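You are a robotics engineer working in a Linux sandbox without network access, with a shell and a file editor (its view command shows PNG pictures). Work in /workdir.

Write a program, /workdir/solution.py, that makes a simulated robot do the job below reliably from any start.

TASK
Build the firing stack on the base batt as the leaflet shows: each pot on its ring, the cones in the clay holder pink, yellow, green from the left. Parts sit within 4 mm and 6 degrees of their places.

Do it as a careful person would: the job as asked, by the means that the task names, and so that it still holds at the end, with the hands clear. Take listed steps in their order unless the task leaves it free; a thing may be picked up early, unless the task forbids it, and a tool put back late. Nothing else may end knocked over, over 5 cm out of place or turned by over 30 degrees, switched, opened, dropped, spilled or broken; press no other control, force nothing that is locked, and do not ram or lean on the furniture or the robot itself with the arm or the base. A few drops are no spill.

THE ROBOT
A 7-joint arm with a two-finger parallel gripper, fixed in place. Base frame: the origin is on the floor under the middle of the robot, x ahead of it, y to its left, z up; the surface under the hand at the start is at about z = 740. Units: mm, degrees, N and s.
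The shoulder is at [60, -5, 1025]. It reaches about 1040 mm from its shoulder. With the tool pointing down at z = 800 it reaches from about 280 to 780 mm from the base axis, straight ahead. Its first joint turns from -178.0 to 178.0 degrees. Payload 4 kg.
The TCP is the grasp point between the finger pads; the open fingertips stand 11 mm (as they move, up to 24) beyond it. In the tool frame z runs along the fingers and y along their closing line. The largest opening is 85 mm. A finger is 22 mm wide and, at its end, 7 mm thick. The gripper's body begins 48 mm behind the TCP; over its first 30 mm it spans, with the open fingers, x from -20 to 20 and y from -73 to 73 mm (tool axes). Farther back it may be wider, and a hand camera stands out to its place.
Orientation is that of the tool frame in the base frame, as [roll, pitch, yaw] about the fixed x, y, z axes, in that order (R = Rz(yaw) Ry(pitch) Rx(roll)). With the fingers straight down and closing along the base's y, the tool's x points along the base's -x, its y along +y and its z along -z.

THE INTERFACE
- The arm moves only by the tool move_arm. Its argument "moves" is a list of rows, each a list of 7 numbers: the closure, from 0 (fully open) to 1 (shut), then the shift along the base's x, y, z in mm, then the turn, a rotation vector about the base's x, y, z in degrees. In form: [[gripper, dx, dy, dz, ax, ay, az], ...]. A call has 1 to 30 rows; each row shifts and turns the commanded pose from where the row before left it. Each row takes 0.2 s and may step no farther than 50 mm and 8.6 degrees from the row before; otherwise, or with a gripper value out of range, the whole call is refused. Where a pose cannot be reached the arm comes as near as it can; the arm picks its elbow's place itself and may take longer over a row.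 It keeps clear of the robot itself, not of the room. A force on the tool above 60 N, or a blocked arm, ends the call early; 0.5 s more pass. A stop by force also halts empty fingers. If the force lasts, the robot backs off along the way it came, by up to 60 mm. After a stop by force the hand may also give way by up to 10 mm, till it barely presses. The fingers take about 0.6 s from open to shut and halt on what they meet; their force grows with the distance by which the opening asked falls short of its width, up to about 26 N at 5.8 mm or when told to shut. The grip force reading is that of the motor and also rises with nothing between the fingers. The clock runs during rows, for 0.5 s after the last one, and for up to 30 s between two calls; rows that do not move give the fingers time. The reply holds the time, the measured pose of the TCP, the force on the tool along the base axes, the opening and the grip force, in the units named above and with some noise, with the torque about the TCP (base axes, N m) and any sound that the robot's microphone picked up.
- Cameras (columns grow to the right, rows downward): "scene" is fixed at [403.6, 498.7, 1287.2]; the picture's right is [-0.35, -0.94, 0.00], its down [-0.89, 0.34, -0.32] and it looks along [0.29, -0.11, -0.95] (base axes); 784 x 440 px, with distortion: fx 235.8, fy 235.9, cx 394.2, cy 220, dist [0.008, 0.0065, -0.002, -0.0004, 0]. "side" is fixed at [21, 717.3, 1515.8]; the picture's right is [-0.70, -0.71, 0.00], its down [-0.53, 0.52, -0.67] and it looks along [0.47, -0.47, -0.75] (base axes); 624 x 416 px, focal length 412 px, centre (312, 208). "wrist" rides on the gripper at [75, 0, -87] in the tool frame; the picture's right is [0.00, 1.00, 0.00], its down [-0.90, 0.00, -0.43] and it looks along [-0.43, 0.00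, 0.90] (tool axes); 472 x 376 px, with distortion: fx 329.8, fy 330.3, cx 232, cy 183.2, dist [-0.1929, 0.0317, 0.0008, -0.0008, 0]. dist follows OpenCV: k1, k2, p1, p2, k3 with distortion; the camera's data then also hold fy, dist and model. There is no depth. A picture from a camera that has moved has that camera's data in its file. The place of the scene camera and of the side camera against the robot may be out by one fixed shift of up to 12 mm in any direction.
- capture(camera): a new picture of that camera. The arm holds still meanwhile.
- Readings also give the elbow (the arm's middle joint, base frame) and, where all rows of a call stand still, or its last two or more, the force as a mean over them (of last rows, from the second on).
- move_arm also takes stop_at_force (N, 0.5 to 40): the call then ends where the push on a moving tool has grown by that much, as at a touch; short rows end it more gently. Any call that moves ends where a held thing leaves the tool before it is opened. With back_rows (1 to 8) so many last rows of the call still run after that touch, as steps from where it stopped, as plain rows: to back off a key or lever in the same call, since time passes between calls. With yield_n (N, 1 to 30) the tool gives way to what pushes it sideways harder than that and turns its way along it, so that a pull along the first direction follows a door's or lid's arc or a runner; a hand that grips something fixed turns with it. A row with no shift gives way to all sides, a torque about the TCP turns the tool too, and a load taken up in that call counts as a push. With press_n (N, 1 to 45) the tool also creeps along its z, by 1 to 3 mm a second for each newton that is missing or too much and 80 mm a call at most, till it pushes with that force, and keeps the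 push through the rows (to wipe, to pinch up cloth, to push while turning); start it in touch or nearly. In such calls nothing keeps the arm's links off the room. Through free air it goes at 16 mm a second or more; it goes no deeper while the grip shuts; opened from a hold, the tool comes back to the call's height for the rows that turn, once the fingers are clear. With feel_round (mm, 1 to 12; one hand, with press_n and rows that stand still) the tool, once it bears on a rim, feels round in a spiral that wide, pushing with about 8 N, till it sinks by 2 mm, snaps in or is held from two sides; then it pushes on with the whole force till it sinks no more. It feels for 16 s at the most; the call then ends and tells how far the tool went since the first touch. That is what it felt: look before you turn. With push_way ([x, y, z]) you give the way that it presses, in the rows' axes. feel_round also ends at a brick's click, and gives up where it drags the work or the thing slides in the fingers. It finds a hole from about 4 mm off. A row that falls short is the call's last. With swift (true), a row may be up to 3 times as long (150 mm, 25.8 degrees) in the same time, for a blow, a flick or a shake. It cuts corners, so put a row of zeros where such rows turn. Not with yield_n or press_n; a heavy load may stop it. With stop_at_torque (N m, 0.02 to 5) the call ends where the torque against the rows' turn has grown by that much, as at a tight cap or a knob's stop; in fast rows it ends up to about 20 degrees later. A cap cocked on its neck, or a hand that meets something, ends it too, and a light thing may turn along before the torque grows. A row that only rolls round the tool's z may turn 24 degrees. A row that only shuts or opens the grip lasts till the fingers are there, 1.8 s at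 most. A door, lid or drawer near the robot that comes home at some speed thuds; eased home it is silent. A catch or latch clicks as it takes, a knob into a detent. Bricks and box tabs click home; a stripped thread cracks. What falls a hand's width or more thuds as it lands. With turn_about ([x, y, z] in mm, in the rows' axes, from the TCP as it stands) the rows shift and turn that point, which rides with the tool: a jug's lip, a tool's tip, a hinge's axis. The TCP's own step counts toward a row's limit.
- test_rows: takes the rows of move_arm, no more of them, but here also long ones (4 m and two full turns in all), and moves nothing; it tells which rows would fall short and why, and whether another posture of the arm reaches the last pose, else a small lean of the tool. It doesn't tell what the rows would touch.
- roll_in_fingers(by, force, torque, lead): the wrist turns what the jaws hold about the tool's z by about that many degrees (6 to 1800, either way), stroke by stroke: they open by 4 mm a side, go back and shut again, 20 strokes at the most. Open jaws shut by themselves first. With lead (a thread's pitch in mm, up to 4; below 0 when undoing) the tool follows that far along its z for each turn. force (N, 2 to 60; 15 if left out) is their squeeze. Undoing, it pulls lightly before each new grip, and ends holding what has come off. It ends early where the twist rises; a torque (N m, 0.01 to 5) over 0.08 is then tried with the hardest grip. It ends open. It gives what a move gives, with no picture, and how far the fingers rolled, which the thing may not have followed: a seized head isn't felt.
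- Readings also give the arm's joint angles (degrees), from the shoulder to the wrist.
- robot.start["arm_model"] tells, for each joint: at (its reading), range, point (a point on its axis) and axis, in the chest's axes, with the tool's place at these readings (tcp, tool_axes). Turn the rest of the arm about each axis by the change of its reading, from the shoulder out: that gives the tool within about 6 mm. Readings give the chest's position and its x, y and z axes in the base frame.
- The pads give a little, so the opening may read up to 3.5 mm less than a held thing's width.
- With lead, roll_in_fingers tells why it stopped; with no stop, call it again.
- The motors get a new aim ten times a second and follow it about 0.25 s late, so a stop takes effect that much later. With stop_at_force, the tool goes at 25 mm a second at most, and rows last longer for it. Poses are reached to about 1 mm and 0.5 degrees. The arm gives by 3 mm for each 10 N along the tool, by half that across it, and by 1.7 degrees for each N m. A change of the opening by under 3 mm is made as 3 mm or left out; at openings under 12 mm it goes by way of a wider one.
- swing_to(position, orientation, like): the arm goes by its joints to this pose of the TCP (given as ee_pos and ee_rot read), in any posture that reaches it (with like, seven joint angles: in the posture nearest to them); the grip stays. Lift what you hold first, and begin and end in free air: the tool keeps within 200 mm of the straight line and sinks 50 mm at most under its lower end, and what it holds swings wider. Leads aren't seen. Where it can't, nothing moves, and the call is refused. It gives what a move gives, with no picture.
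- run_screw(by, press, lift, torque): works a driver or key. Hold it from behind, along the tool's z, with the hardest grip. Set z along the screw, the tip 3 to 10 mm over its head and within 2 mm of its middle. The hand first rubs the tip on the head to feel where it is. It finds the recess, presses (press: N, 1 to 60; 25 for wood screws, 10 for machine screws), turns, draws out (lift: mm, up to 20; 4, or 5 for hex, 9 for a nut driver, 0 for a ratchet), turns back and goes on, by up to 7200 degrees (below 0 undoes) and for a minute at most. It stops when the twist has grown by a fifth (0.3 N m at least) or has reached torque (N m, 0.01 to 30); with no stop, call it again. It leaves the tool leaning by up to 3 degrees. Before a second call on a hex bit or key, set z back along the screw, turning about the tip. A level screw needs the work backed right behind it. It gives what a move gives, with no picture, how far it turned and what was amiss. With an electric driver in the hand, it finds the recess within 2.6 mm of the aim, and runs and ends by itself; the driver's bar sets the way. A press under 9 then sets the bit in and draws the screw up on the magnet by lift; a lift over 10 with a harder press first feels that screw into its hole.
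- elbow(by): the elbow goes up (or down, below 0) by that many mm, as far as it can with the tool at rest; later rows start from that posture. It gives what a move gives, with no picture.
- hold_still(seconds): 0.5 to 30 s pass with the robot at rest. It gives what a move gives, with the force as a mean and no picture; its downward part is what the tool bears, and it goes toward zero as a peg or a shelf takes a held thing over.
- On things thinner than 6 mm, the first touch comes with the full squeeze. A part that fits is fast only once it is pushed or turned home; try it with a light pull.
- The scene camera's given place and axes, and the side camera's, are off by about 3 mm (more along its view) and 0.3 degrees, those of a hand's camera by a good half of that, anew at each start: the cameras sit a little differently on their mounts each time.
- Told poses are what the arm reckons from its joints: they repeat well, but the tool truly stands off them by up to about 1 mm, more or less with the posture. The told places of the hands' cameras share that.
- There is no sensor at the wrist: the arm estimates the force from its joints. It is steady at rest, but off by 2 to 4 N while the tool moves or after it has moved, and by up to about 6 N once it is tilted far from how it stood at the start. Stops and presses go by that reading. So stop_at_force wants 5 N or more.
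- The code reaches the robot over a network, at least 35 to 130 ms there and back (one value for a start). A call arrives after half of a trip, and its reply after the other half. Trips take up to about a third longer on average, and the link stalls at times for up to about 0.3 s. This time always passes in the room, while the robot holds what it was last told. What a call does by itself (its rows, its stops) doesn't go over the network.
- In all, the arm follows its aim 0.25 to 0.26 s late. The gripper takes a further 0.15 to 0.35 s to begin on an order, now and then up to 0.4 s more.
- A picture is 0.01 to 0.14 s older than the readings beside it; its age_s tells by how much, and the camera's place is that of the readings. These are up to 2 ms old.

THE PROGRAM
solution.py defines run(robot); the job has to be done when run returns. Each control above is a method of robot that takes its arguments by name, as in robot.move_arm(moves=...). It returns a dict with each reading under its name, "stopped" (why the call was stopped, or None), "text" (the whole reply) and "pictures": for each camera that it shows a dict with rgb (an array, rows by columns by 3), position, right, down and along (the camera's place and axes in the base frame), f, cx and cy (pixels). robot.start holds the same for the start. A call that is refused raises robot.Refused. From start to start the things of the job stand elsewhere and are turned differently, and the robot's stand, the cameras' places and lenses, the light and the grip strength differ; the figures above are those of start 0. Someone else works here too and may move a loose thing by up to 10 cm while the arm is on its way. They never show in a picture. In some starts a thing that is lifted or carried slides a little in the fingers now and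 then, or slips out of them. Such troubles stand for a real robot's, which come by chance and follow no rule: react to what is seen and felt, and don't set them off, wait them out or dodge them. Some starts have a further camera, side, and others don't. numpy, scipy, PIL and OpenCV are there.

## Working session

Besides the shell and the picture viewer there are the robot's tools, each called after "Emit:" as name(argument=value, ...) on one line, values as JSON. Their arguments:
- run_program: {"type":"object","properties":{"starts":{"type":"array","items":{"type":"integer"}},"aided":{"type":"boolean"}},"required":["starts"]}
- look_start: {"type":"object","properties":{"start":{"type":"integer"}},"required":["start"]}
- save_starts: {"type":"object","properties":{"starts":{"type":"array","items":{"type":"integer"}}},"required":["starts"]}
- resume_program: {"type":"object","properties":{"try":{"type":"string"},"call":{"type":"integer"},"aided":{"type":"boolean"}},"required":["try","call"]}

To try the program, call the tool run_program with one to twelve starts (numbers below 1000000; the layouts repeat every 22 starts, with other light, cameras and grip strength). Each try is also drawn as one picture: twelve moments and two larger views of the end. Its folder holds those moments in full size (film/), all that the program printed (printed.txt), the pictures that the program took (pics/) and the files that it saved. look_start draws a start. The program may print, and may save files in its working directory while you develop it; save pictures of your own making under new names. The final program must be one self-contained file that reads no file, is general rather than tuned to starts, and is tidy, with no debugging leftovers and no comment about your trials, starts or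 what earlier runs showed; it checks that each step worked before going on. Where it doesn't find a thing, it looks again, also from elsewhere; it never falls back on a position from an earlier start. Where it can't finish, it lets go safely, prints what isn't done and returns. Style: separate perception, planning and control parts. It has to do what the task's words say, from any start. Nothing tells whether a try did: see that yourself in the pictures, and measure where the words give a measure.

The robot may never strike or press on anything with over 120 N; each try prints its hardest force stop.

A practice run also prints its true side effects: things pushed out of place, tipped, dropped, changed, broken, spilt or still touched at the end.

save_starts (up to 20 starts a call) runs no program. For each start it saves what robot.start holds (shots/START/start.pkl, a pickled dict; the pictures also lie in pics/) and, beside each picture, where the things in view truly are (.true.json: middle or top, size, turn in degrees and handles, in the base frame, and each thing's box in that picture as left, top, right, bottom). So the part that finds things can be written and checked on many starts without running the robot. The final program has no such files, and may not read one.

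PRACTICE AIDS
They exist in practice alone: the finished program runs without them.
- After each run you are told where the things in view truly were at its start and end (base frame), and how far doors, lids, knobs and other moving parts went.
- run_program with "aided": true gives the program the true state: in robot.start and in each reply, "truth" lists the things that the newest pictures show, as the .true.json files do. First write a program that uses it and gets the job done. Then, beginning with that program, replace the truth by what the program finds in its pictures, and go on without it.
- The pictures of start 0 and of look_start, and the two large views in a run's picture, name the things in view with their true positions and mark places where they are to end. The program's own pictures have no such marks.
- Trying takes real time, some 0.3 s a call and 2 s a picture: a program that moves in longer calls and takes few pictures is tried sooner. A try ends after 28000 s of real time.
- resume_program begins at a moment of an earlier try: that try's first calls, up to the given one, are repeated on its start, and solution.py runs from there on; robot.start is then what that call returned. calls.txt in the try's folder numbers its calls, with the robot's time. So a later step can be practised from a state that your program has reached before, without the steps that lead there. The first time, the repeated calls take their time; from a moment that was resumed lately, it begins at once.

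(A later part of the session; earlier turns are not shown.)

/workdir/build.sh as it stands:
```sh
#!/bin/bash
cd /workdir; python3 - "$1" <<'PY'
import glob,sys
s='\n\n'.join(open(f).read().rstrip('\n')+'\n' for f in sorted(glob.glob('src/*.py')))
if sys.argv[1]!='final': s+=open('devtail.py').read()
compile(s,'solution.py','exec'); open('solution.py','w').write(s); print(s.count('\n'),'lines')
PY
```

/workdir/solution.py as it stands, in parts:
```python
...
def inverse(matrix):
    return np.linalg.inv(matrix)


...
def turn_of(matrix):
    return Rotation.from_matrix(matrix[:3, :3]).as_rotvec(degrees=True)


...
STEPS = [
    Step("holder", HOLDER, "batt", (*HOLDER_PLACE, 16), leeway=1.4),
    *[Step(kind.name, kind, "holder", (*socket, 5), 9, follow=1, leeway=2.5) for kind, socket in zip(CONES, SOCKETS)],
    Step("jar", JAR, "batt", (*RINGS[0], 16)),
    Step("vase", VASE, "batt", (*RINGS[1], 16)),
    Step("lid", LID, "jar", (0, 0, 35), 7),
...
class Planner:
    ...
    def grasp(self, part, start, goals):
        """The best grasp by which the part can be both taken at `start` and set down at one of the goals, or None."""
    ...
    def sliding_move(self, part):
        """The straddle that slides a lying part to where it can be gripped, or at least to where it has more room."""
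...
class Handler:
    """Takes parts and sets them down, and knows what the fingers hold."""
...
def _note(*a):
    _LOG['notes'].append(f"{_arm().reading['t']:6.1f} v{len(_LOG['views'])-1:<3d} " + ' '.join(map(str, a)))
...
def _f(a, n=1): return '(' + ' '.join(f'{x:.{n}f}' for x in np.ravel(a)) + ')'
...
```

View /workdir/v/a.png

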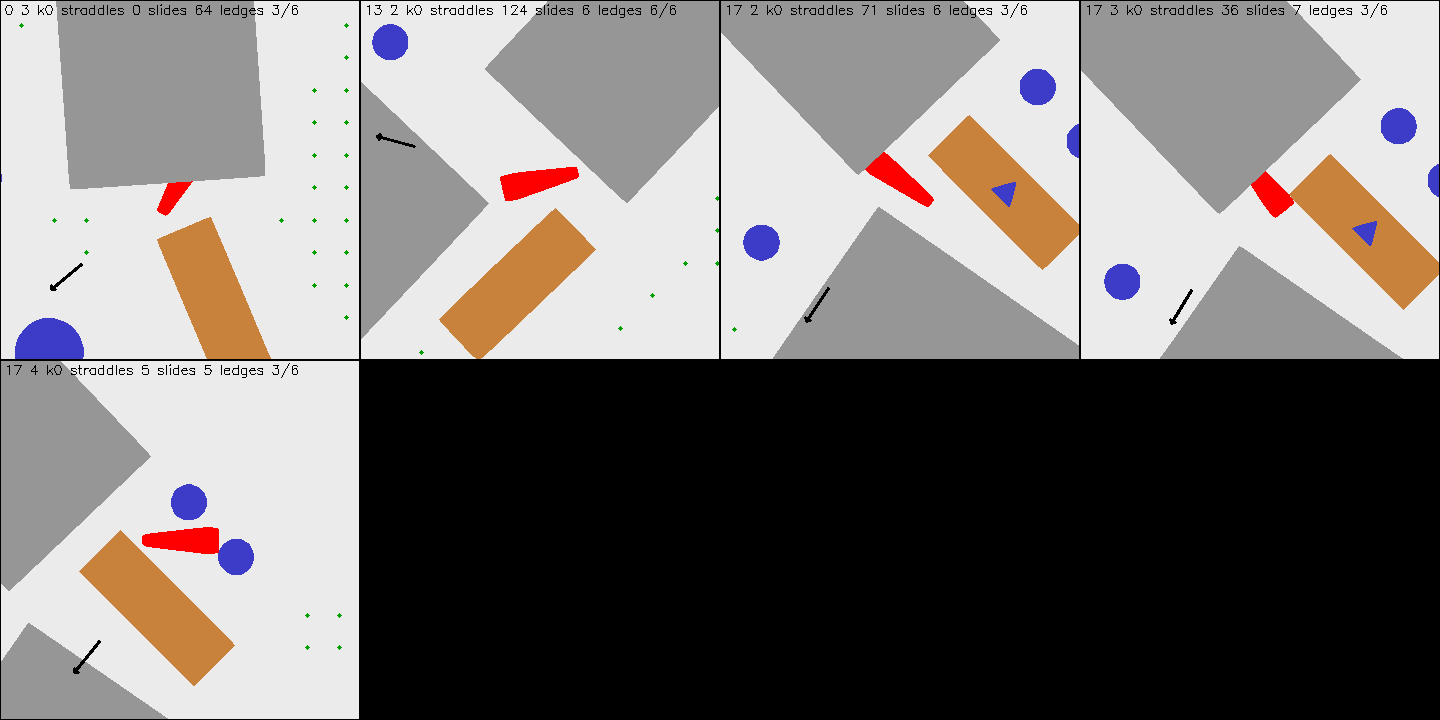

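```bash
cd /workdir; cat devtail.py; echo ------; cat faults3.py; echo -----; cat faults4.py; cat ev4.sh
```

```text
# ---------------- development logging (not part of the final program)
import pickle as _pk, sys as _sys, traceback as _tb, time as _time
_LOG = dict(views=[], tracks=[], moves=[], notes=[]); _B = []
_print = print
def _arm(): return _B[0].scout.arm
def _note(*a):
    _LOG['notes'].append(f"{_arm().reading['t']:6.1f} v{len(_LOG['views'])-1:<3d} " + ' '.join(map(str, a)))
def print(*a):
    _note('##', *a); _print(f"[{_arm().reading['t']:.0f}s]", *a)
def _f(a, n=1): return '(' + ' '.join(f'{x:.{n}f}' for x in np.ravel(a)) + ')'
_vi = View.__init__
def _vinit(self, picture, tool, opening, eye):
    _vi(self, picture, tool, opening, eye); self.index = len(_LOG['views'])
    _LOG['views'].append(dict(picture=picture, tool=tool, opening=opening, eye=(eye.mount, eye.zoom, eye.table_warmth), truth=_arm().reading.get('truth'), by=_sys._getframe(2).f_code.co_name,
                              parts=[(p.kind.name, p.pose) for p in _B[0].scene.parts], t=_arm().reading['t']))
View.__init__ = _vinit
_tr = Scene.track
def _track(self, part, views, spreads, *a, **k):
    p0 = part.pose; s = _tr(self, part, views, spreads, *a, **k); D = part.pose @ inverse(p0); by = _sys._getframe(1).f_code.co_name
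    _LOG['tracks'].append(dict(view=views[0].index, kind=part.kind.name, before=p0, after=part.pose, support=s, by=by, spreads=spreads))
    if by not in ('is_gone', 'inspect') or by == 'inspect' and spreads != SETTLED or by == 'is_gone' and s < CONFIRMED:
        _note('  track', by, part.kind.name, 'ok' if s > CONFIRMED else 'LOST', f's{s:.2f} d', _f(part.pose[:3, 3] - p0[:3, 3]), _f(turn_of(D)))
    return s
Scene.track = _track
_th = Scene.track_held
def _theld(self, part, view, *a):
    p0 = part.pose; m0 = part.middle; s = _th(self, part, view, *a)
    _LOG['tracks'].append(dict(view=view.index, kind=part.kind.name, before=p0, after=part.pose, support=s, by='sight', spreads=IN_HAND))
    _note('  held', part.kind.name, f's{s:.2f} d', _f(part.middle - m0), _f(turn_of(part.pose @ inverse(p0))), 'w', _arm().width); return s
Scene.track_held = _theld
_rf = refine
def refine(group, *a, **k):
    s = _rf(group, *a, **k); _LOG['last'] = s; return s
_tt = Scene.track_together
def _ttrack(self, group, views):
    p0 = group[0].pose; _LOG['last'] = -1; ok = _tt(self, group, views); p = group[0].pose
    _note('  stack', 'ok' if ok else 'LOST', f"s{_LOG['last']:.2f} d", _f(p[:3, 3] - p0[:3, 3]), _f(turn_of(p @ inverse(p0)))); return ok
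Scene.track_together = _ttrack
_sd = Arm.send
def _send(self, poses, **o):
    ok = _sd(self, poses, **o); r = self.reading
    _LOG['moves'].append(dict(target=poses[-1], tool=self.tool, ok=ok, reading={k: v for k, v in r.items() if k not in ('pictures', 'truth')}, options=o, n=len(poses)))
    heard = [l for l in r['text'].split('\n') if 'sound' in l or 'heard' in l]
    if not ok or heard: _note('  move', 'ok' if ok else 'STOP', str(r['stopped'])[:48], 'left', _f(poses[-1][:3, 3] - self.tool[:3, 3]), 'F', _f(r['ft_force']), 'w', r['width'], heard or '', *(('q', _f(r['joint angles'], 0)) if not r['stopped'] else ()))
    return ok
Arm.send = _send
def _wrap(cls, name, show):
    f = getattr(cls, name)
    def g(self, *a, **k):
        t = _time.process_time(); r = f(self, *a, **k); _note(name, show(self, r, *a), f'[{_time.process_time() - t:.0f}s cpu]' if _time.process_time() - t > 6 else ''); return r
    setattr(cls, name, g)
def _err(b, step):
    p = b.parts[step.name].pose; e = inverse(step.kind.nearest_twin(b.place_of(step), p)) @ p; return step.name + ' ' + _f(e[:3, 3]) + _f(turn_of(e))
_wrap(Scout, 'survey', lambda b, r: f"{len(b.scene.parts)} table {b.scene.table:.1f} zoom {b.scene.eye.zoom:.4f} lacking {[k.name for k in b.scene.lacking()]} spots {len(b.scene.spots)}")
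_wrap(Handler, 'take', lambda b, r, part, g: f"{part.kind.name} w {b.arm.width} cost {g.cost:.1f} lean {180 - tilt_of(g.grip):.0f} polar {_f(b.scout.kinematics.polar(b.arm.tool)[:4], 0)} q {_f(b.arm.reading['joint angles'], 0)}" + ' STOPOVER' * g.stopover)
_wrap(Handler, 'slide', lambda b, r, part, g: f"{part.kind.name} {_f(g.goal[:3, 3])} F {_f(b.arm.reading['ft_force'])}")
_wrap(Handler, 'seat', lambda b, r, *a: f"{r}")
_wrap(Handler, 'set_aside', lambda b, r, p: f"{_f(p[:3, 3], 0)} tilt {tilt_of(p):.0f}")
_wrap(Scout, 'verify', lambda b, r, p, g: f"{p.kind.name} s{r[0]:.2f} " + (f"{_f(r[1][:3, 3])} tilt {tilt_of(r[1]):.0f} yaw {yaw_of(r[1]):.0f}" if r[1] is not None else ''))
_wrap(Scene, 'examine', lambda b, r, part, v: f"{part.kind.name} s{r:.2f} {_f(part.middle)} tilt {tilt_of(part.pose):.0f}")
_wrap(Builder, 'make_room', lambda b, r, part: part.kind.name)
_wrap(Builder, 'build', lambda b, r, step: f"{_err(b, step)}")
_sr = Builder.sits_right
def _sits(self, step, slack=0.0):
    r = _sr(self, step, slack)
    if slack == 1.2: _note('  INSP', r, _err(self, step))
    return r
Builder.sits_right = _sits
_wrap(Builder, 'inspect', lambda b, r: f"open {len(b.open_steps)}")
_wrap(Scout, 'find_again', lambda b, r, part, *a: f"{r} {part.kind.name} {_f(part.pose[:3, 3])} tilt {tilt_of(part.pose):.0f}")
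_wrap(Scene, 'search', lambda b, r, lost, c: f"{lost.kind.name} {[(_f(p[:3, 3], 0), round(tilt_of(p))) for p in r[:3]]}")
_wrap(Planner, 'stopover', lambda b, r, part, att, on: f"{part.kind.name} {r and (round(r.cost, 1), _f(r.goal[:3, 3], 0))}")
_wrap(Scout, 'unbend', lambda b, r: _f(b.arm.reading['joint angles'], 0))
_re = Arm.raise_elbow
def _relb(self):
    r0, T0 = self.reading, self.tool; _re(self); r = self.reading
    _note('ELBOW', f"{r['t'] - r0['t']:.1f}s", _f(r0['joint angles'], 0), _f(r['joint angles'], 0), 'z', r0['elbow'][2], r['elbow'][2], 'tool', _f(self.tool[:3, 3] - T0[:3, 3]), _f(turn_of(self.tool @ inverse(T0))), 'w', r0['width'], r['width'], r['stopped'], [l for l in r['text'].split('\n') if ':' not in l][:2])
Arm.raise_elbow = _relb
_wrap(Builder, 'put_aside', lambda b, r, part: f'{r} {part.kind.name}')
_bi = Builder.__init__
def _binit(self, robot): _bi(self, robot); _B[:] = [self]
Builder.__init__ = _binit
_run = run
def run(robot):
    try:
        _run(robot)
    except Exception:
        _print(_tb.format_exc()[-900:]); _note(_tb.format_exc()); raise
    finally:
        _LOG['start'] = {k: v for k, v in robot.start.items() if k != 'pictures'}; _LOG['placed'] = {n: p.pose for n, p in _B[0].parts.items()}; _LOG['spots'] = _B[0].scene.spots
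        _pk.dump(_LOG, open('log.pkl', 'wb')); open('notes.txt', 'w').write('\n'.join(_LOG['notes']) + '\n')
------

# ---------------- development only: deliberate drops over the stack
_ca = Handler.carry
_RNG = {}
def _carry(self, place, height):
    arm, part = self.arm, self.load
    if not _RNG:
        _RNG['r'] = r = np.random.default_rng(int(abs(_B[0].parts['batt'].pose[0, 3]) * 100))
        _RNG['todo'] = set(_DROPS(r))
    b = _B[0]; name = [n for n, p in b.parts.items() if p is part]
    if name and name[0] in _RNG['todo'] and np.linalg.norm(place[:2, 3] - b.parts['batt'].pose[:2, 3]) < 110:
        _RNG['todo'].remove(name[0]); r = _RNG['r']
        legs = self.planner.route(arm.aim, shifted(place, height * UP) @ self.grip, arm.spin, arm.width, part)
        far = r.uniform(20, 130 if part.kind is SHELF else 90)
        k = next(i for i, t in enumerate(legs[1]) if np.linalg.norm(t[:2, 3] - legs[1][-1][:2, 3]) <= far)
        arm.follow(legs[0], legs[1][:k + 1])
        _note('DROP', name[0], f'{far:.0f} mm before')
        arm.set_opening(arm.width + 10); arm.follow([shifted(arm.aim, 50 * UP)]); arm.set_opening(0)
        self.check_load()
    _ca(self, place, height)
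Handler.carry = _carry
-----

# ---------------- development only: deliberate drops at a random moment of a carry
_ca = Handler.carry
_RNG = {}
def _carry(self, place, height):
    arm, part, b = self.arm, self.load, _B[0]
    if not _RNG:
        _RNG['r'] = r = np.random.default_rng(int(abs(b.parts['batt'].pose[0, 3]) * 100) + _SEED)
        _RNG['todo'] = set(_DROPS(r))
    name = [n for n, p in b.parts.items() if p is part]
    if name and name[0] in _RNG['todo'] and np.linalg.norm(place[:2, 3] - b.parts['batt'].pose[:2, 3]) < 110:
        _RNG['todo'].remove(name[0]); r = _RNG['r']
        poses = [arm.aim]
        for leg in self.planner.route(arm.aim, shifted(place, height * UP) @ self.grip, arm.spin, arm.width, part):
            poses += paced([poses[-1], *leg], 45, 8.2)
        poses = (poses + poses[-1:] * 3)[:31]; k = int(r.integers(0, len(poses) - 4)); rows = []
        for i, t in enumerate(poses[1:k + 5]):
            rows.append([1.0 if i < k else float(np.clip(1 - (arm.width + 12) / 85, 0, 1))] + [float(v) for v in (*(t[:3, 3] - arm.aim[:3, 3]), *turn_of(t @ inverse(arm.aim)))]); arm.aim = t
        arm.reading = arm.robot.move_arm(moves=rows); arm.aim = arm.tool; arm.opening = min(arm.width, 85)
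        _note('DROP', name[0], f'row {k}/{len(poses) - 4} z {poses[k + 2][2, 3]:.0f} to go {np.linalg.norm(poses[k + 2][:2, 3] - poses[-1][:2, 3]):.0f}')
        part.pose = arm.tool @ inverse(self.grip)
        arm.follow([shifted(arm.aim, 50 * UP)]); arm.set_opening(0)
        self.scene.forget(part); self.let_go(0)
        raise Setback(f"the {part.kind.name} was dropped")
    _ca(self, place, height)
Handler.carry = _carry
_SEED = 0
_DROPS = lambda r: r.choice([s.name for s in STEPS], 5, replace=False)
TRIES_PER_STEP, SETBACKS_IN_ALL = 4, 9
#!/bin/bash
for d in /workdir/runs/$1_*; do echo == $d; grep "##\|DROP\|search\|find_again\|stopover\|set_aside (\|STOPOVER\|stack LOST\|seat False" $d/notes.txt | cut -c1-${2:-150}; done
```

Emit:
run_program(starts=[132009], aided=true)

```text
start 132009: the program ran to its end; ended at 579 s after 364 calls; force stops 0; side effects: none; picture: runs/042_start132009/film.png
truly, at the start (base frame, mm): base batt middle [262.0, -516.0, 752.0], turned -172.0 degrees; tall kiln prop middle [149.0, -390.0, 787.0], turned 153.0 degrees; tall kiln prop middle [547.0, -412.0, 787.0], turned -63.0 degrees; tall kiln prop middle [509.0, -354.0, 787.0], turned -71.0 degrees; short kiln prop middle [32.0, -389.0, 773.0], turned 149.0 degrees; short kiln prop middle [99.0, -442.0, 773.0], turned -62.0 degrees; short kiln prop middle [44.0, -484.0, 773.0], turned -178.0 degrees; slotted shelf middle [526.0, -587.0, 762.0], turned 159.0 degrees; slotted shelf middle [-5.0, -615.0, 762.0], turned 180.0 degrees; cone holder middle [137.0, -715.0, 747.0], turned 21.0 degrees; firing cone middle [262.0, -735.0, 769.0], turned -142.0 degrees; firing cone middle [453.0, -732.0, 769.0], turned 63.0 degrees; firing cone middle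 [286.0, -668.0, 769.0], turned -167.0 degrees; salt jar middle [617.0, -410.0, 761.0], turned -100.0 degrees; salt jar lid middle [214.0, -376.0, 753.0], turned -14.0 degrees; bud vase middle [-172.0, -421.0, 773.0], turned -86.0 degrees
truly, at the end (base frame, mm): base batt middle [262.0, -516.0, 752.0], turned -172.0 degrees; tall kiln prop middle [269.0, -573.0, 803.0], turned 160.0 degrees; tall kiln prop middle [172.0, -470.0, 803.0], turned -102.0 degrees; tall kiln prop middle [336.0, -449.0, 803.0], turned -94.0 degrees; short kiln prop middle [270.0, -574.0, 875.0], turned 171.0 degrees; short kiln prop middle [336.0, -449.0, 875.0], turned -39.0 degrees; short kiln prop middle [171.0, -471.0, 875.0], turned -155.0 degrees; slotted shelf middle [263.0, -517.0, 896.0], turned -172.0 degrees; slotted shelf middle [262.0, -517.0, 838.0], turned -173.0 degrees; cone holder middle [255.0, -468.0, 763.0], turned -173.0 degrees; firing cone middle [284.0, -463.0, 790.0], turned -173.0 degrees; firing cone middle [255.0, -467.0, 790.0], turned -173.0 degrees; firing cone middle [227.0, -467.0, 790.0], turned -53.0 degrees; salt jar middle [330.0, -532.0, 777.0], turned -129.0 degrees; salt jar lid middle [331.0, -532.0, 804.0], turned -6.0 degrees; bud vase middle [199.0, -549.0, 789.0], turned -49.0 degrees
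[579s] The stack is built.
```

```bash
cd /workdir; ./ev4.sh 042; grep -n "slide\|take " runs/042_start132009/notes.txt | head; grep -n "##" runs/041_start132009/notes.txt | head -3; sed -n 84,96p runs/041_start132009/calls.txt | cut -c1-200
```

```text
== /workdir/runs/042_start132009
 187.1 v47  search jar [('(656 -502 740)', 0), ('(657 -502 782)', 180), ('(826 -292 766)', 90)] [7s cpu]
 200.9 v49  find_again True jar (655.6 -501.2 740.7) tilt 0 [8s cpu]
 578.8 v155 ## The stack is built.
4:  70.8 v15    track take cone holder ok s0.85 d (0.5 -0.1 0.0) (0.0 -0.0 -0.0)
5:  72.9 v16    track take cone holder ok s0.86 d (-0.2 0.4 -0.1) (0.1 -0.5 -0.3)
6:  74.6 v16  take cone holder w 32.0 cost 3.9 lean 12 polar (-84 718 797 105) q (-72 71 27 32 -14 76 -75) 
19:  95.2 v22    track take pink cone ok s0.80 d (-0.2 0.3 0.1) (-0.0 -0.0 0.1)
20:  96.5 v23    track take pink cone ok s0.69 d (0.0 -0.4 0.0) (-0.2 -0.2 -0.8)
21:  98.4 v23  take pink cone w 15.5 cost 0.8 lean 12 polar (-75 757 817 203) q (-78 68 -4 34 -1 68 26) 
38: 118.8 v29    track take yellow cone ok s0.63 d (0.7 -0.1 -0.0) (0.0 -0.0 0.2)
39: 120.4 v30    track take yellow cone ok s0.65 d (-0.3 -0.1 0.0) (0.1 -0.2 -0.7)
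40: 122.2 v30  take yellow cone w 15.8 cost 3.7 lean 32 polar (-61 826 816 154) q (-50 67 19 44 0 42 -34) 
57: 145.9 v36    track take green cone ok s0.62 d (-0.3 0.6 0.1) (-0.0 0.0 -0.4)
42: 132.9 v32  ## Setback: the yellow cone slipped out of the fingers.
87: 289.3 v57  ## Setback: no grasp suits the yellow cone.
111: 359.6 v70  ## Setback: no grasp suits the yellow cone.
84 153.4 s capture
85 157.6 s move_arm
86 157.7 s capture
87 160.7 s move_arm
88 160.9 s capture
89 165.9 s move_arm
90 166.0 s capture
91 170.3 s move_arm
92 170.4 s capture
93 172.9 s move_arm
94 176.0 s move_arm
95 179.0 s move_arm
96 179.8 s move_arm
```

Emit:
resume_program(try="041_start132009", call=90, aided=true)

```text
start 132009: the program ran to its end; ended at 1924 s after 777 calls; force stops 0; side effects: none; picture: runs/043_start132009/film.png
truly, at the start (base frame, mm): base batt middle [262.0, -516.0, 752.0], turned -172.0 degrees; tall kiln prop middle [149.0, -390.0, 787.0], turned 153.0 degrees; tall kiln prop middle [547.0, -412.0, 787.0], turned -63.0 degrees; tall kiln prop middle [509.0, -354.0, 787.0], turned -71.0 degrees; short kiln prop middle [32.0, -389.0, 773.0], turned 149.0 degrees; short kiln prop middle [99.0, -442.0, 773.0], turned -62.0 degrees; short kiln prop middle [44.0, -484.0, 773.0], turned -178.0 degrees; slotted shelf middle [526.0, -587.0, 762.0], turned 159.0 degrees; slotted shelf middle [-5.0, -615.0, 762.0], turned 180.0 degrees; cone holder middle [137.0, -715.0, 747.0], turned 21.0 degrees; firing cone middle [262.0, -735.0, 769.0], turned -142.0 degrees; firing cone middle [453.0, -732.0, 769.0], turned 63.0 degrees; firing cone middle [286.0, -668.0, 769.0], turned -167.0 degrees; salt jar middle [617.0, -410.0, 761.0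], turned -100.0 degrees; salt jar lid middle [214.0, -376.0, 753.0], turned -14.0 degrees; bud vase middle [-172.0, -421.0, 773.0], turned -86.0 degrees
truly, at the end (base frame, mm): base batt middle [262.0, -516.0, 752.0], turned -172.0 degrees; tall kiln prop middle [149.0, -390.0, 787.0], turned 153.0 degrees; tall kiln prop middle [547.0, -412.0, 787.0], turned -63.0 degrees; tall kiln prop middle [509.0, -354.0, 787.0], turned -71.0 degrees; short kiln prop middle [32.0, -389.0, 773.0], turned 149.0 degrees; short kiln prop middle [99.0, -442.0, 773.0], turned -62.0 degrees; short kiln prop middle [44.0, -484.0, 773.0], turned -178.0 degrees; slotted shelf middle [526.0, -587.0, 762.0], turned 159.0 degrees; slotted shelf middle [-5.0, -615.0, 762.0], turned 180.0 degrees; cone holder middle [255.0, -467.0, 763.0], turned -173.0 degrees; firing cone middle [285.0, -463.0, 790.0], turned -172.0 degrees; firing cone middle [480.0, -687.0, 743.0], turned -48.0 degrees; firing cone middle [286.0, -668.0, 769.0], turned -167.0 degrees; salt jar middle [617.0, -410.0, 761.0], turned -100.0 degrees; salt jar lid middle [214.0, -376.0, 753.0], turned -14.0 degrees; bud vase middle [-172.0, -421.0, 773.0], turned -86.0 degrees
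[333s] Setback: the pink cone was not found.
[572s] Setback: the pink cone was not found.
[811s] Setback: the pink cone was not found.
[1078s] Setback: the pink cone was not found.
[1328s] Setback: the pink cone was not found.
[1556s] Setback: the pink cone was not found.
[1808s] Setback: the pink cone was not found.
[1924s] Not done: pink cone, yellow cone, green cone, jar, vase, lid, left tall prop, right tall prop, back tall prop, lower shelf, dish, cup, bowl, left short prop, right short prop, back short prop, top shelf.
```

```bash
cd /workdir; cat > faults5.py <<'E'

# ---------------- development only: every fallen part is slid once; the run ends after a few steps
_DROPS = lambda r: ["pink cone", "green cone", r.choice(["left tall prop", "vase"])]
TRIES_PER_STEP, SETBACKS_IN_ALL = 4, 6
STEPS[:] = [s for s in STEPS if s.name in ("holder", "pink cone", "green cone", "vase", "left tall prop")]
_nm, _sl, _slid = Planner.next_move, Handler.slide, set()
def _next(self, part, goal):
    return part.fallen and part not in _slid and self.sliding_move(part) or _nm(self, part, goal)
def _slide(self, part, grasp):
    _slid.add(part); p0 = part.pose; _sl(self, part, grasp)
    _note('SLID', part.kind.name, 'from', _f(p0[:3, 3]), 'to', _f(grasp.goal[:3, 3]), 'turn', _f(turn_of(grasp.goal @ inverse(p0))), 'open', grasp.opening, 'cost', round(grasp.cost, 1))
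Planner.next_move, Handler.slide = _next, _slide
E
./build.sh; cat faults4.py faults5.py >> solution.py; python3 -c "import solution"
```

```text
2121 lines
```

Emit:
run_program(starts=[132009,3308,1104,1102], aided=true)

```text
start 132009: the program ran to its end; ended at 542 s after 292 calls; force stops 0; side effects: none; picture: runs/044_start132009/film.png
truly, at the start (base frame, mm): base batt middle [262.0, -516.0, 752.0], turned -172.0 degrees; tall kiln prop middle [149.0, -390.0, 787.0], turned 153.0 degrees; tall kiln prop middle [547.0, -412.0, 787.0], turned -63.0 degrees; tall kiln prop middle [509.0, -354.0, 787.0], turned -71.0 degrees; short kiln prop middle [32.0, -389.0, 773.0], turned 149.0 degrees; short kiln prop middle [99.0, -442.0, 773.0], turned -62.0 degrees; short kiln prop middle [44.0, -484.0, 773.0], turned -178.0 degrees; slotted shelf middle [526.0, -587.0, 762.0], turned 159.0 degrees; slotted shelf middle [-5.0, -615.0, 762.0], turned 180.0 degrees; cone holder middle [137.0, -715.0, 747.0], turned 21.0 degrees; firing cone middle [262.0, -735.0, 769.0], turned -142.0 degrees; firing cone middle [453.0, -732.0, 769.0], turned 63.0 degrees; firing cone middle [286.0, -668.0, 769.0], turned -167.0 degrees; salt jar middle [617.0, -410.0, 761.0], turned -100.0 degrees; salt jar lid middle [214.0, -376.0, 753.0], turned -14.0 degrees; bud vase middle [-172.0, -421.0, 773.0], turned -86.0 degrees
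truly, at the end (base frame, mm): base batt middle [262.0, -516.0, 752.0], turned -172.0 degrees; tall kiln prop middle [149.0, -390.0, 787.0], turned 153.0 degrees; tall kiln prop middle [547.0, -412.0, 787.0], turned -63.0 degrees; tall kiln prop middle [336.0, -449.0, 803.0], turned -94.0 degrees; short kiln prop middle [32.0, -389.0, 773.0], turned 149.0 degrees; short kiln prop middle [99.0, -442.0, 773.0], turned -62.0 degrees; short kiln prop middle [44.0, -484.0, 773.0], turned -178.0 degrees; slotted shelf middle [526.0, -587.0, 762.0], turned 159.0 degrees; slotted shelf middle [-5.0, -615.0, 762.0], turned 180.0 degrees; cone holder middle [255.0, -467.0, 763.0], turned -172.0 degrees; firing cone middle [282.0, -458.0, 790.0], turned 68.0 degrees; firing cone middle [453.0, -732.0, 769.0], turned 63.0 degrees; firing cone middle [226.0, -466.0, 790.0], turned -52.0 degrees; salt jar middle [617.0, -410.0, 761.0], turned -100.0 degrees; salt jar lid middle [214.0, -376.0, 753.0], turned -14.0 degrees; bud vase middle [199.0, -549.0, 789.0], turned -44.0 degrees
[108s] Setback: the pink cone was dropped.
[281s] Setback: the green cone was dropped.
[464s] Setback: the vase was dropped.
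[542s] The stack is built.

start 3308: the program ran to its end; ended at 694 s after 377 calls; force stops 0; side effects: none; picture: runs/044_start3308/film.png
truly, at the start (base frame, mm): base batt middle [479.0, -242.0, 752.0], turned -138.0 degrees; tall kiln prop middle [814.0, 105.0, 787.0], turned -153.0 degrees; tall kiln prop middle [426.0, -86.0, 787.0], turned -92.0 degrees; tall kiln prop middle [554.0, 13.0, 787.0], turned 51.0 degrees; short kiln prop middle [391.0, -138.0, 773.0], turned 83.0 degrees; short kiln prop middle [368.0, -329.0, 773.0], turned 134.0 degrees; short kiln prop middle [332.0, -191.0, 773.0], turned -47.0 degrees; slotted shelf middle [774.0, -87.0, 762.0], turned -134.0 degrees; slotted shelf middle [413.0, -511.0, 762.0], turned -124.0 degrees; cone holder middle [583.0, -411.0, 747.0], turned 64.0 degrees; firing cone middle [525.0, -357.0, 769.0], turned -26.0 degrees; firing cone middle [715.0, -218.0, 769.0], turned -112.0 degrees; firing cone middle [801.0, -219.0, 769.0], turned -43.0 degrees; salt jar middle [685.0, 66.0, 761.0], turned -174.0 degrees; salt jar lid middle [489.0, -33.0, 753.0], turned 30.0 degrees; bud vase middle [197.0, -430.0, 773.0], turned 84.0 degrees
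truly, at the end (base frame, mm): base batt middle [479.0, -242.0, 752.0], turned -138.0 degrees; tall kiln prop middle [503.0, -144.0, 803.0], turned -172.0 degrees; tall kiln prop middle [426.0, -86.0, 787.0], turned -92.0 degrees; tall kiln prop middle [554.0, 13.0, 787.0], turned 51.0 degrees; short kiln prop middle [391.0, -138.0, 773.0], turned 83.0 degrees; short kiln prop middle [368.0, -329.0, 773.0], turned 134.0 degrees; short kiln prop middle [332.0, -191.0, 773.0], turned -47.0 degrees; slotted shelf middle [774.0, -87.0, 762.0], turned -134.0 degrees; slotted shelf middle [413.0, -511.0, 762.0], turned -124.0 degrees; cone holder middle [447.0, -205.0, 763.0], turned -139.0 degrees; firing cone middle [465.0, -184.0, 790.0], turned 102.0 degrees; firing cone middle [715.0, -218.0, 769.0], turned -112.0 degrees; firing cone middle [424.0, -225.0, 790.0], turned -139.0 degrees; salt jar middle [685.0, 66.0, 761.0], turned -174.0 degrees; salt jar lid middle [489.0, -33.0, 753.0], turned 30.0 degrees; bud vase middle [445.0, -304.0, 789.0], turned 132.0 degrees
[107s] Setback: the pink cone was dropped.
[279s] Setback: the green cone was dropped.
[386s] Setback: the green cone slipped out of the fingers.
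[493s] Setback: the vase slipped out of the fingers.
[638s] Setback: the tall prop was dropped.
[693s] The stack is built.

start 1104: the program ran to its end; ended at 1034 s after 505 calls; force stops 0; side effects: none; picture: runs/044_start1104/film.png
truly, at the start (base frame, mm): base batt middle [459.0, 276.0, 752.0], turned -45.0 degrees; tall kiln prop middle [526.0, 109.0, 787.0], turned 139.0 degrees; tall kiln prop middle [121.0, 528.0, 787.0], turned -86.0 degrees; tall kiln prop middle [221.0, 312.0, 787.0], turned -62.0 degrees; short kiln prop middle [576.0, -17.0, 773.0], turned 14.0 degrees; short kiln prop middle [526.0, 40.0, 773.0], turned 96.0 degrees; short kiln prop middle [693.0, -82.0, 773.0], turned 111.0 degrees; slotted shelf middle [350.0, 496.0, 762.0], turned -46.0 degrees; slotted shelf middle [732.0, 148.0, 762.0], turned -46.0 degrees; cone holder middle [656.0, 300.0, 747.0], turned -98.0 degrees; firing cone middle [616.0, 378.0, 769.0], turned -171.0 degrees; firing cone middle [524.0, 504.0, 769.0], turned -70.0 degrees; firing cone middle [524.0, 386.0, 769.0], turned -43.0 degrees; salt jar middle [184.0, 390.0, 761.0], turned -119.0 degrees; salt jar lid middle [100.0, 457.0, 753.0], turned -51.0 degrees; bud vase middle [827.0, -41.0, 773.0], turned -95.0 degrees
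truly, at the end (base frame, mm): base batt middle [459.0, 276.0, 752.0], turned -45.0 degrees; tall kiln prop middle [526.0, 109.0, 787.0], turned 139.0 degrees; tall kiln prop middle [121.0, 528.0, 787.0], turned -86.0 degrees; tall kiln prop middle [221.0, 312.0, 787.0], turned -62.0 degrees; short kiln prop middle [576.0, -17.0, 773.0], turned 14.0 degrees; short kiln prop middle [526.0, 40.0, 773.0], turned 96.0 degrees; short kiln prop middle [693.0, -82.0, 773.0], turned 111.0 degrees; slotted shelf middle [350.0, 496.0, 762.0], turned -46.0 degrees; slotted shelf middle [732.0, 148.0, 762.0], turned -46.0 degrees; cone holder middle [425.0, 242.0, 763.0], turned -45.0 degrees; firing cone middle [402.0, 259.0, 790.0], turned -165.0 degrees; firing cone middle [524.0, 504.0, 769.0], turned -70.0 degrees; firing cone middle [550.0, 366.0, 755.0], turned -119.0 degrees; salt jar middle [184.0, 390.0, 761.0], turned -119.0 degrees; salt jar lid middle [100.0, 457.0, 753.0], turned -51.0 degrees; bud vase middle [827.0, -41.0, 773.0], turned -95.0 degrees
[108s] Setback: the pink cone was dropped.
[266s] Setback: the green cone was dropped.
[416s] Setback: the green cone was not found.
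[670s] Setback: the green cone was not found.
[921s] Setback: the green cone was not found.
[1033s] Not done: green cone, vase, left tall prop.

start 1102: the program ran to its end; ended at 1088 s after 473 calls; force stops 0; side effects: none; picture: runs/044_start1102/film.png
truly, at the start (base frame, mm): base batt middle [555.0, -309.0, 752.0], turned -142.0 degrees; tall kiln prop middle [417.0, -272.0, 787.0], turned -147.0 degrees; tall kiln prop middle [662.0, -204.0, 787.0], turned -44.0 degrees; tall kiln prop middle [753.0, -13.0, 787.0], turned 98.0 degrees; short kiln prop middle [410.0, -416.0, 773.0], turned -77.0 degrees; short kiln prop middle [270.0, -442.0, 773.0], turned -31.0 degrees; short kiln prop middle [491.0, -192.0, 773.0], turned -121.0 degrees; slotted shelf middle [856.0, -134.0, 762.0], turned -139.0 degrees; slotted shelf middle [467.0, -561.0, 762.0], turned -140.0 degrees; cone holder middle [647.0, -496.0, 747.0], turned -40.0 degrees; firing cone middle [755.0, -428.0, 769.0], turned 25.0 degrees; firing cone middle [725.0, -259.0, 769.0], turned 147.0 degrees; firing cone middle [803.0, -363.0, 769.0], turned -121.0 degrees; salt jar middle [624.0, -113.0, 761.0], turned -132.0 degrees; salt jar lid middle [685.0, -58.0, 753.0], turned 65.0 degrees; bud vase middle [285.0, -610.0, 773.0], turned -134.0 degrees
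truly, at the end (base frame, mm): base batt middle [555.0, -309.0, 752.0], turned -142.0 degrees; tall kiln prop middle [417.0, -272.0, 787.0], turned -147.0 degrees; tall kiln prop middle [662.0, -204.0, 787.0], turned -44.0 degrees; tall kiln prop middle [753.0, -13.0, 787.0], turned 98.0 degrees; short kiln prop middle [410.0, -350.0, 754.0], turned 38.0 degrees; short kiln prop middle [270.0, -442.0, 773.0], turned -31.0 degrees; short kiln prop middle [491.0, -192.0, 773.0], turned -121.0 degrees; slotted shelf middle [856.0, -134.0, 762.0], turned -139.0 degrees; slotted shelf middle [467.0, -561.0, 762.0], turned -140.0 degrees; cone holder middle [525.0, -270.0, 763.0], turned -142.0 degrees; firing cone middle [544.0, -249.0, 790.0], turned 98.0 degrees; firing cone middle [725.0, -259.0, 769.0], turned 147.0 degrees; firing cone middle [500.0, -284.0, 790.0], turned -22.0 degrees; salt jar middle [624.0, -113.0, 761.0], turned -132.0 degrees; salt jar lid middle [685.0, -58.0, 753.0], turned 65.0 degrees; bud vase middle [418.0, -414.0, 764.0], turned -125.0 degrees
[102s] Setback: the pink cone was dropped.
[432s] Setback: the green cone was dropped.
[468s] Setback: the vase was dropped.
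[579s] Setback: the vase was not found.
[765s] Setback: the vase was not found.
[993s] Setback: the vase was not found.
[1088s] Not done: vase, left tall prop.
```

```bash
cd /workdir; for d in runs/044_*; do echo == $d; grep "##\|DROP\|SLID\|find_again\|set_aside (\|STOPOVER\|seat False" $d/notes.txt | cut -c1-170; done
```

```text
== runs/044_start1102
  96.8 v23  DROP pink cone row 2/11 z 827 to go 179
 101.8 v23  ## Setback: the pink cone was dropped.
 233.3 v48  find_again True pink cone (723.6 -402.0 747.4) tilt 77 [70s cpu]
 270.3 v51  SLID pink cone from (723.9 -401.4 747.4) to (672.8 -510.4 747.4) turn (-0.0 0.0 -1.7) open 7.600000000000001 cost 0.8
 293.2 v56  find_again True pink cone (689.4 -519.1 746.8) tilt 94 [8s cpu]
 311.1 v57  SLID pink cone from (689.6 -518.9 746.8) to (665.2 -473.9 746.8) turn (-0.0 0.0 80.1) open 7.600000000000001 cost 7.2
 337.0 v62  find_again True pink cone (669.1 -468.3 746.3) tilt 94 [8s cpu]
 348.3 v65  take pink cone w 58.0 cost 11.0 lean 90 polar (-40 772 795 183) q (-35 65 21 50 -32 50 21) STOPOVER 
 358.8 v67  set_aside (505 -360 762) tilt 94 
 373.1 v70  take pink cone w 12.8 cost 4.3 lean 60 polar (-45 562 798 262) q (-70 55 -16 79 -25 55 115) STOPOVER 
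 387.0 v72  set_aside (755 91 740) tilt 0 
 427.0 v82  DROP green cone row 14/15 z 848 to go 0
 432.4 v82  ## Setback: the green cone was dropped.
 439.9 v84  find_again True green cone (499.4 -286.8 761.9) tilt 1 
 462.2 v89  DROP vase row 8/15 z 852 to go 89
 467.6 v89  ## Setback: the vase was dropped.
 492.1 v94  find_again True vase (423.6 -452.3 764.9) tilt 90 [9s cpu]
 520.0 v97  SLID vase from (423.6 -452.1 765.0) to (441.6 -416.7 764.9) turn (-0.0 -0.0 39.9) open 34.0 cost 15.3
 579.1 v110 find_again False vase (441.6 -416.7 764.9) tilt 90 [30s cpu]
 579.1 v110 ## Setback: the vase was not found.
 665.3 v125 find_again True vase (423.1 -413.7 765.0) tilt 89 [39s cpu]
 764.7 v145 find_again False vase (423.1 -413.7 765.0) tilt 89 [37s cpu]
 764.7 v145 ## Setback: the vase was not found.
 849.4 v160 find_again False vase (423.1 -413.7 765.0) tilt 89 [39s cpu]
 923.7 v175 find_again False vase (423.1 -413.7 765.0) tilt 89 [27s cpu]
 992.9 v190 find_again False vase (423.1 -413.7 765.0) tilt 89 [27s cpu]
 992.9 v190 ## Setback: the vase was not found.
1070.5 v203 find_again False vase (423.1 -413.7 765.0) tilt 89 [39s cpu]
1088.1 v205 ## Not done: vase, left tall prop.
== runs/044_start1104
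 101.7 v25  DROP pink cone row 3/12 z 855 to go 199
 107.6 v25  ## Setback: the pink cone was dropped.
 129.4 v30  find_again True pink cone (630.3 375.7 746.2) tilt 94 [8s cpu]
 154.4 v33  SLID pink cone from (630.7 375.7 746.2) to (633.2 393.9 746.2) turn (0.0 0.0 0.1) open 7.600000000000001 cost 0.2
 176.3 v38  find_again True pink cone (635.3 392.8 746.1) tilt 94 [7s cpu]
 187.5 v41  take pink cone w 58.0 cost 7.1 lean 90 polar (32 706 794 191) q (21 57 -14 68 4 37 14) STOPOVER 
 197.5 v43  set_aside (516 233 762) tilt 94 
 210.8 v46  take pink cone w 12.0 cost 2.7 lean 45 polar (21 533 796 294) q (-14 80 -54 50 12 91 117) STOPOVER 
 223.3 v48  set_aside (633 426 740) tilt 0 
 260.6 v58  DROP green cone row 2/8 z 835 to go 133
 265.7 v58  ## Setback: the green cone was dropped.
 310.6 v67  find_again True green cone (539.3 363.6 758.1) tilt 91 [24s cpu]
 341.5 v70  SLID green cone from (539.3 363.6 758.1) to (522.0 376.5 758.1) turn (-0.0 0.0 0.0) open 7.600000000000001 cost 0.0
 415.7 v89  find_again False green cone (522.0 376.5 758.1) tilt 91 [24s cpu]
 415.7 v89  ## Setback: the green cone was not found.
 512.5 v110 find_again False green cone (522.0 376.5 758.1) tilt 91 [33s cpu]
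 590.7 v129 find_again False green cone (522.0 376.5 758.1) tilt 91 [15s cpu]
 669.7 v148 find_again False green cone (522.0 376.5 758.1) tilt 91 [23s cpu]
 669.7 v148 ## Setback: the green cone was not found.
 764.2 v169 find_again False green cone (522.0 376.5 758.1) tilt 91 [39s cpu]
 841.9 v188 find_again False green cone (522.0 376.5 758.1) tilt 91 [16s cpu]
 921.1 v207 find_again False green cone (522.0 376.5 758.1) tilt 91 [23s cpu]
 921.1 v207 ## Setback: the green cone was not found.
1015.7 v228 find_again False green cone (522.0 376.5 758.1) tilt 91 [33s cpu]
1033.4 v230 ## Not done: green cone, vase, left tall prop.
== runs/044_start132009
 103.2 v23  DROP pink cone row 8/13 z 877 to go 17
 108.4 v23  ## Setback: the pink cone was dropped.
 127.3 v28  find_again True pink cone (293.4 -515.5 762.0) tilt 70 [9s cpu]
 161.2 v31  SLID pink cone from (293.3 -516.0 762.0) to (353.7 -527.6 762.0) turn (0.0 0.0 80.1) open 7.600000000000001 cost 0.2
 179.6 v36  find_again True pink cone (334.2 -511.6 761.6) tilt 94 
 192.3 v39  take pink cone w 58.0 cost 11.1 lean 90 polar (-65 579 807 180) q (-69 50 -4 75 -1 55 2) STOPOVER 
 205.3 v41  set_aside (333 -516 761) tilt 94 
 222.9 v44  take pink cone w 12.2 cost 4.9 lean 60 polar (-57 605 798 65) q (-37 72 26 38 3 91 -123) STOPOVER 
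 236.2 v46  set_aside (-289 -441 740) tilt 0 
 275.7 v56  DROP green cone row 1/9 z 837 to go 191
 281.2 v56  ## Setback: the green cone was dropped.
 303.4 v61  find_again True green cone (258.2 -635.0 746.3) tilt 94 [8s cpu]
 334.7 v64  SLID green cone from (257.8 -634.7 746.4) to (143.7 -668.6 746.3) turn (-0.0 -0.0 -80.0) open 7.600000000000001 cost 2.6
 358.7 v69  find_again True green cone (156.2 -701.1 746.6) tilt 94 [8s cpu]
 370.9 v72  take green cone w 58.0 cost 10.2 lean 90 polar (-83 679 792 284) q (-90 63 -19 51 18 64 96) STOPOVER 
 383.2 v74  set_aside (333 -516 761) tilt 94 
 396.1 v77  take green cone w 13.3 cost 5.5 lean 75 polar (-58 604 800 245) q (-52 61 -5 54 20 76 49) STOPOVER 
 409.7 v79  set_aside (-289 -441 740) tilt 0 
 458.9 v91  DROP vase row 0/16 z 843 to go 392
 464.5 v91  ## Setback: the vase was dropped.
 488.4 v96  find_again True vase (-172.2 -420.5 740.5) tilt 0 [8s cpu]
 542.3 v112 ## The stack is built.
== runs/044_start3308
 102.3 v25  DROP pink cone row 0/8 z 835 to go 185
 107.3 v25  ## Setback: the pink cone was dropped.
 132.2 v30  find_again True pink cone (517.6 -354.4 746.2) tilt 67 [10s cpu]
 162.1 v33  SLID pink cone from (517.5 -354.5 746.1) to (598.4 -431.9 746.2) turn (0.0 -0.0 -0.1) open 7.600000000000001 cost 0.1
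 184.1 v38  find_again True pink cone (594.5 -416.0 747.1) tilt 94 [7s cpu]
 198.1 v41  take pink cone w 58.1 cost 8.8 lean 90 polar (-37 648 792 258) q (-39 57 -4 62 5 57 74) STOPOVER 
 208.8 v43  set_aside (537 -201 762) tilt 94 
 221.9 v46  take pink cone w 12.7 cost 3.6 lean 60 polar (-18 545 798 239) q (-1 64 9 56 16 85 43) STOPOVER 
 235.2 v48  set_aside (702 184 740) tilt 0 
 273.9 v58  DROP green cone row 9/16 z 877 to go 89
 279.1 v58  ## Setback: the green cone was dropped.
 299.1 v63  find_again True green cone (535.0 -235.5 762.9) tilt 94 
 326.1 v66  SLID green cone from (534.7 -235.5 762.9) to (564.1 -254.5 762.9) turn (-0.0 -0.0 -0.0) open 7.600000000000001 cost 0.0
 346.0 v71  find_again True green cone (552.7 -250.0 762.6) tilt 94 
 360.6 v74  take green cone w 58.1 cost 7.2 lean 90 polar (-26 581 808 108) q (-16 53 18 70 -15 64 -62) STOPOVER 
 370.5 v76  set_aside (537 -201 762) tilt 94 
 385.8 v79  ## Setback: the green cone slipped out of the fingers.
 408.8 v84  find_again True green cone (541.1 -198.8 762.3) tilt 94 [9s cpu]
 430.1 v89  take green cone w 13.2 cost 1.7 lean 60 polar (-17 547 797 239) q (-6 64 -4 55 27 87 38) STOPOVER 
 444.0 v91  set_aside (702 184 740) tilt 0 
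 492.6 v103 ## Setback: the vase slipped out of the fingers.
 517.3 v108 find_again True vase (189.5 -431.5 765.3) tilt 90 [9s cpu]
 545.7 v111 SLID vase from (190.1 -431.4 765.5) to (193.3 -471.9 765.3) turn (0.0 -0.0 -0.2) open 34.0 cost 0.0
 569.5 v116 find_again True vase (191.7 -467.2 765.2) tilt 90 [10s cpu]
 584.4 v119 take vase w 48.1 cost 1.5 lean 45 polar (-71 479 794 282) q (-34 52 17 100 41 49 44) STOPOVER 
 595.3 v121 set_aside (227 -491 740) tilt 0 
 633.3 v131 DROP left tall prop row 4/13 z 864 to go 264
 638.5 v131 ## Setback: the tall prop was dropped.
 661.3 v136 find_again True tall prop (746.8 17.9 740.3) tilt 0 [7s cpu]
 693.4 v145 ## The stack is built.
```

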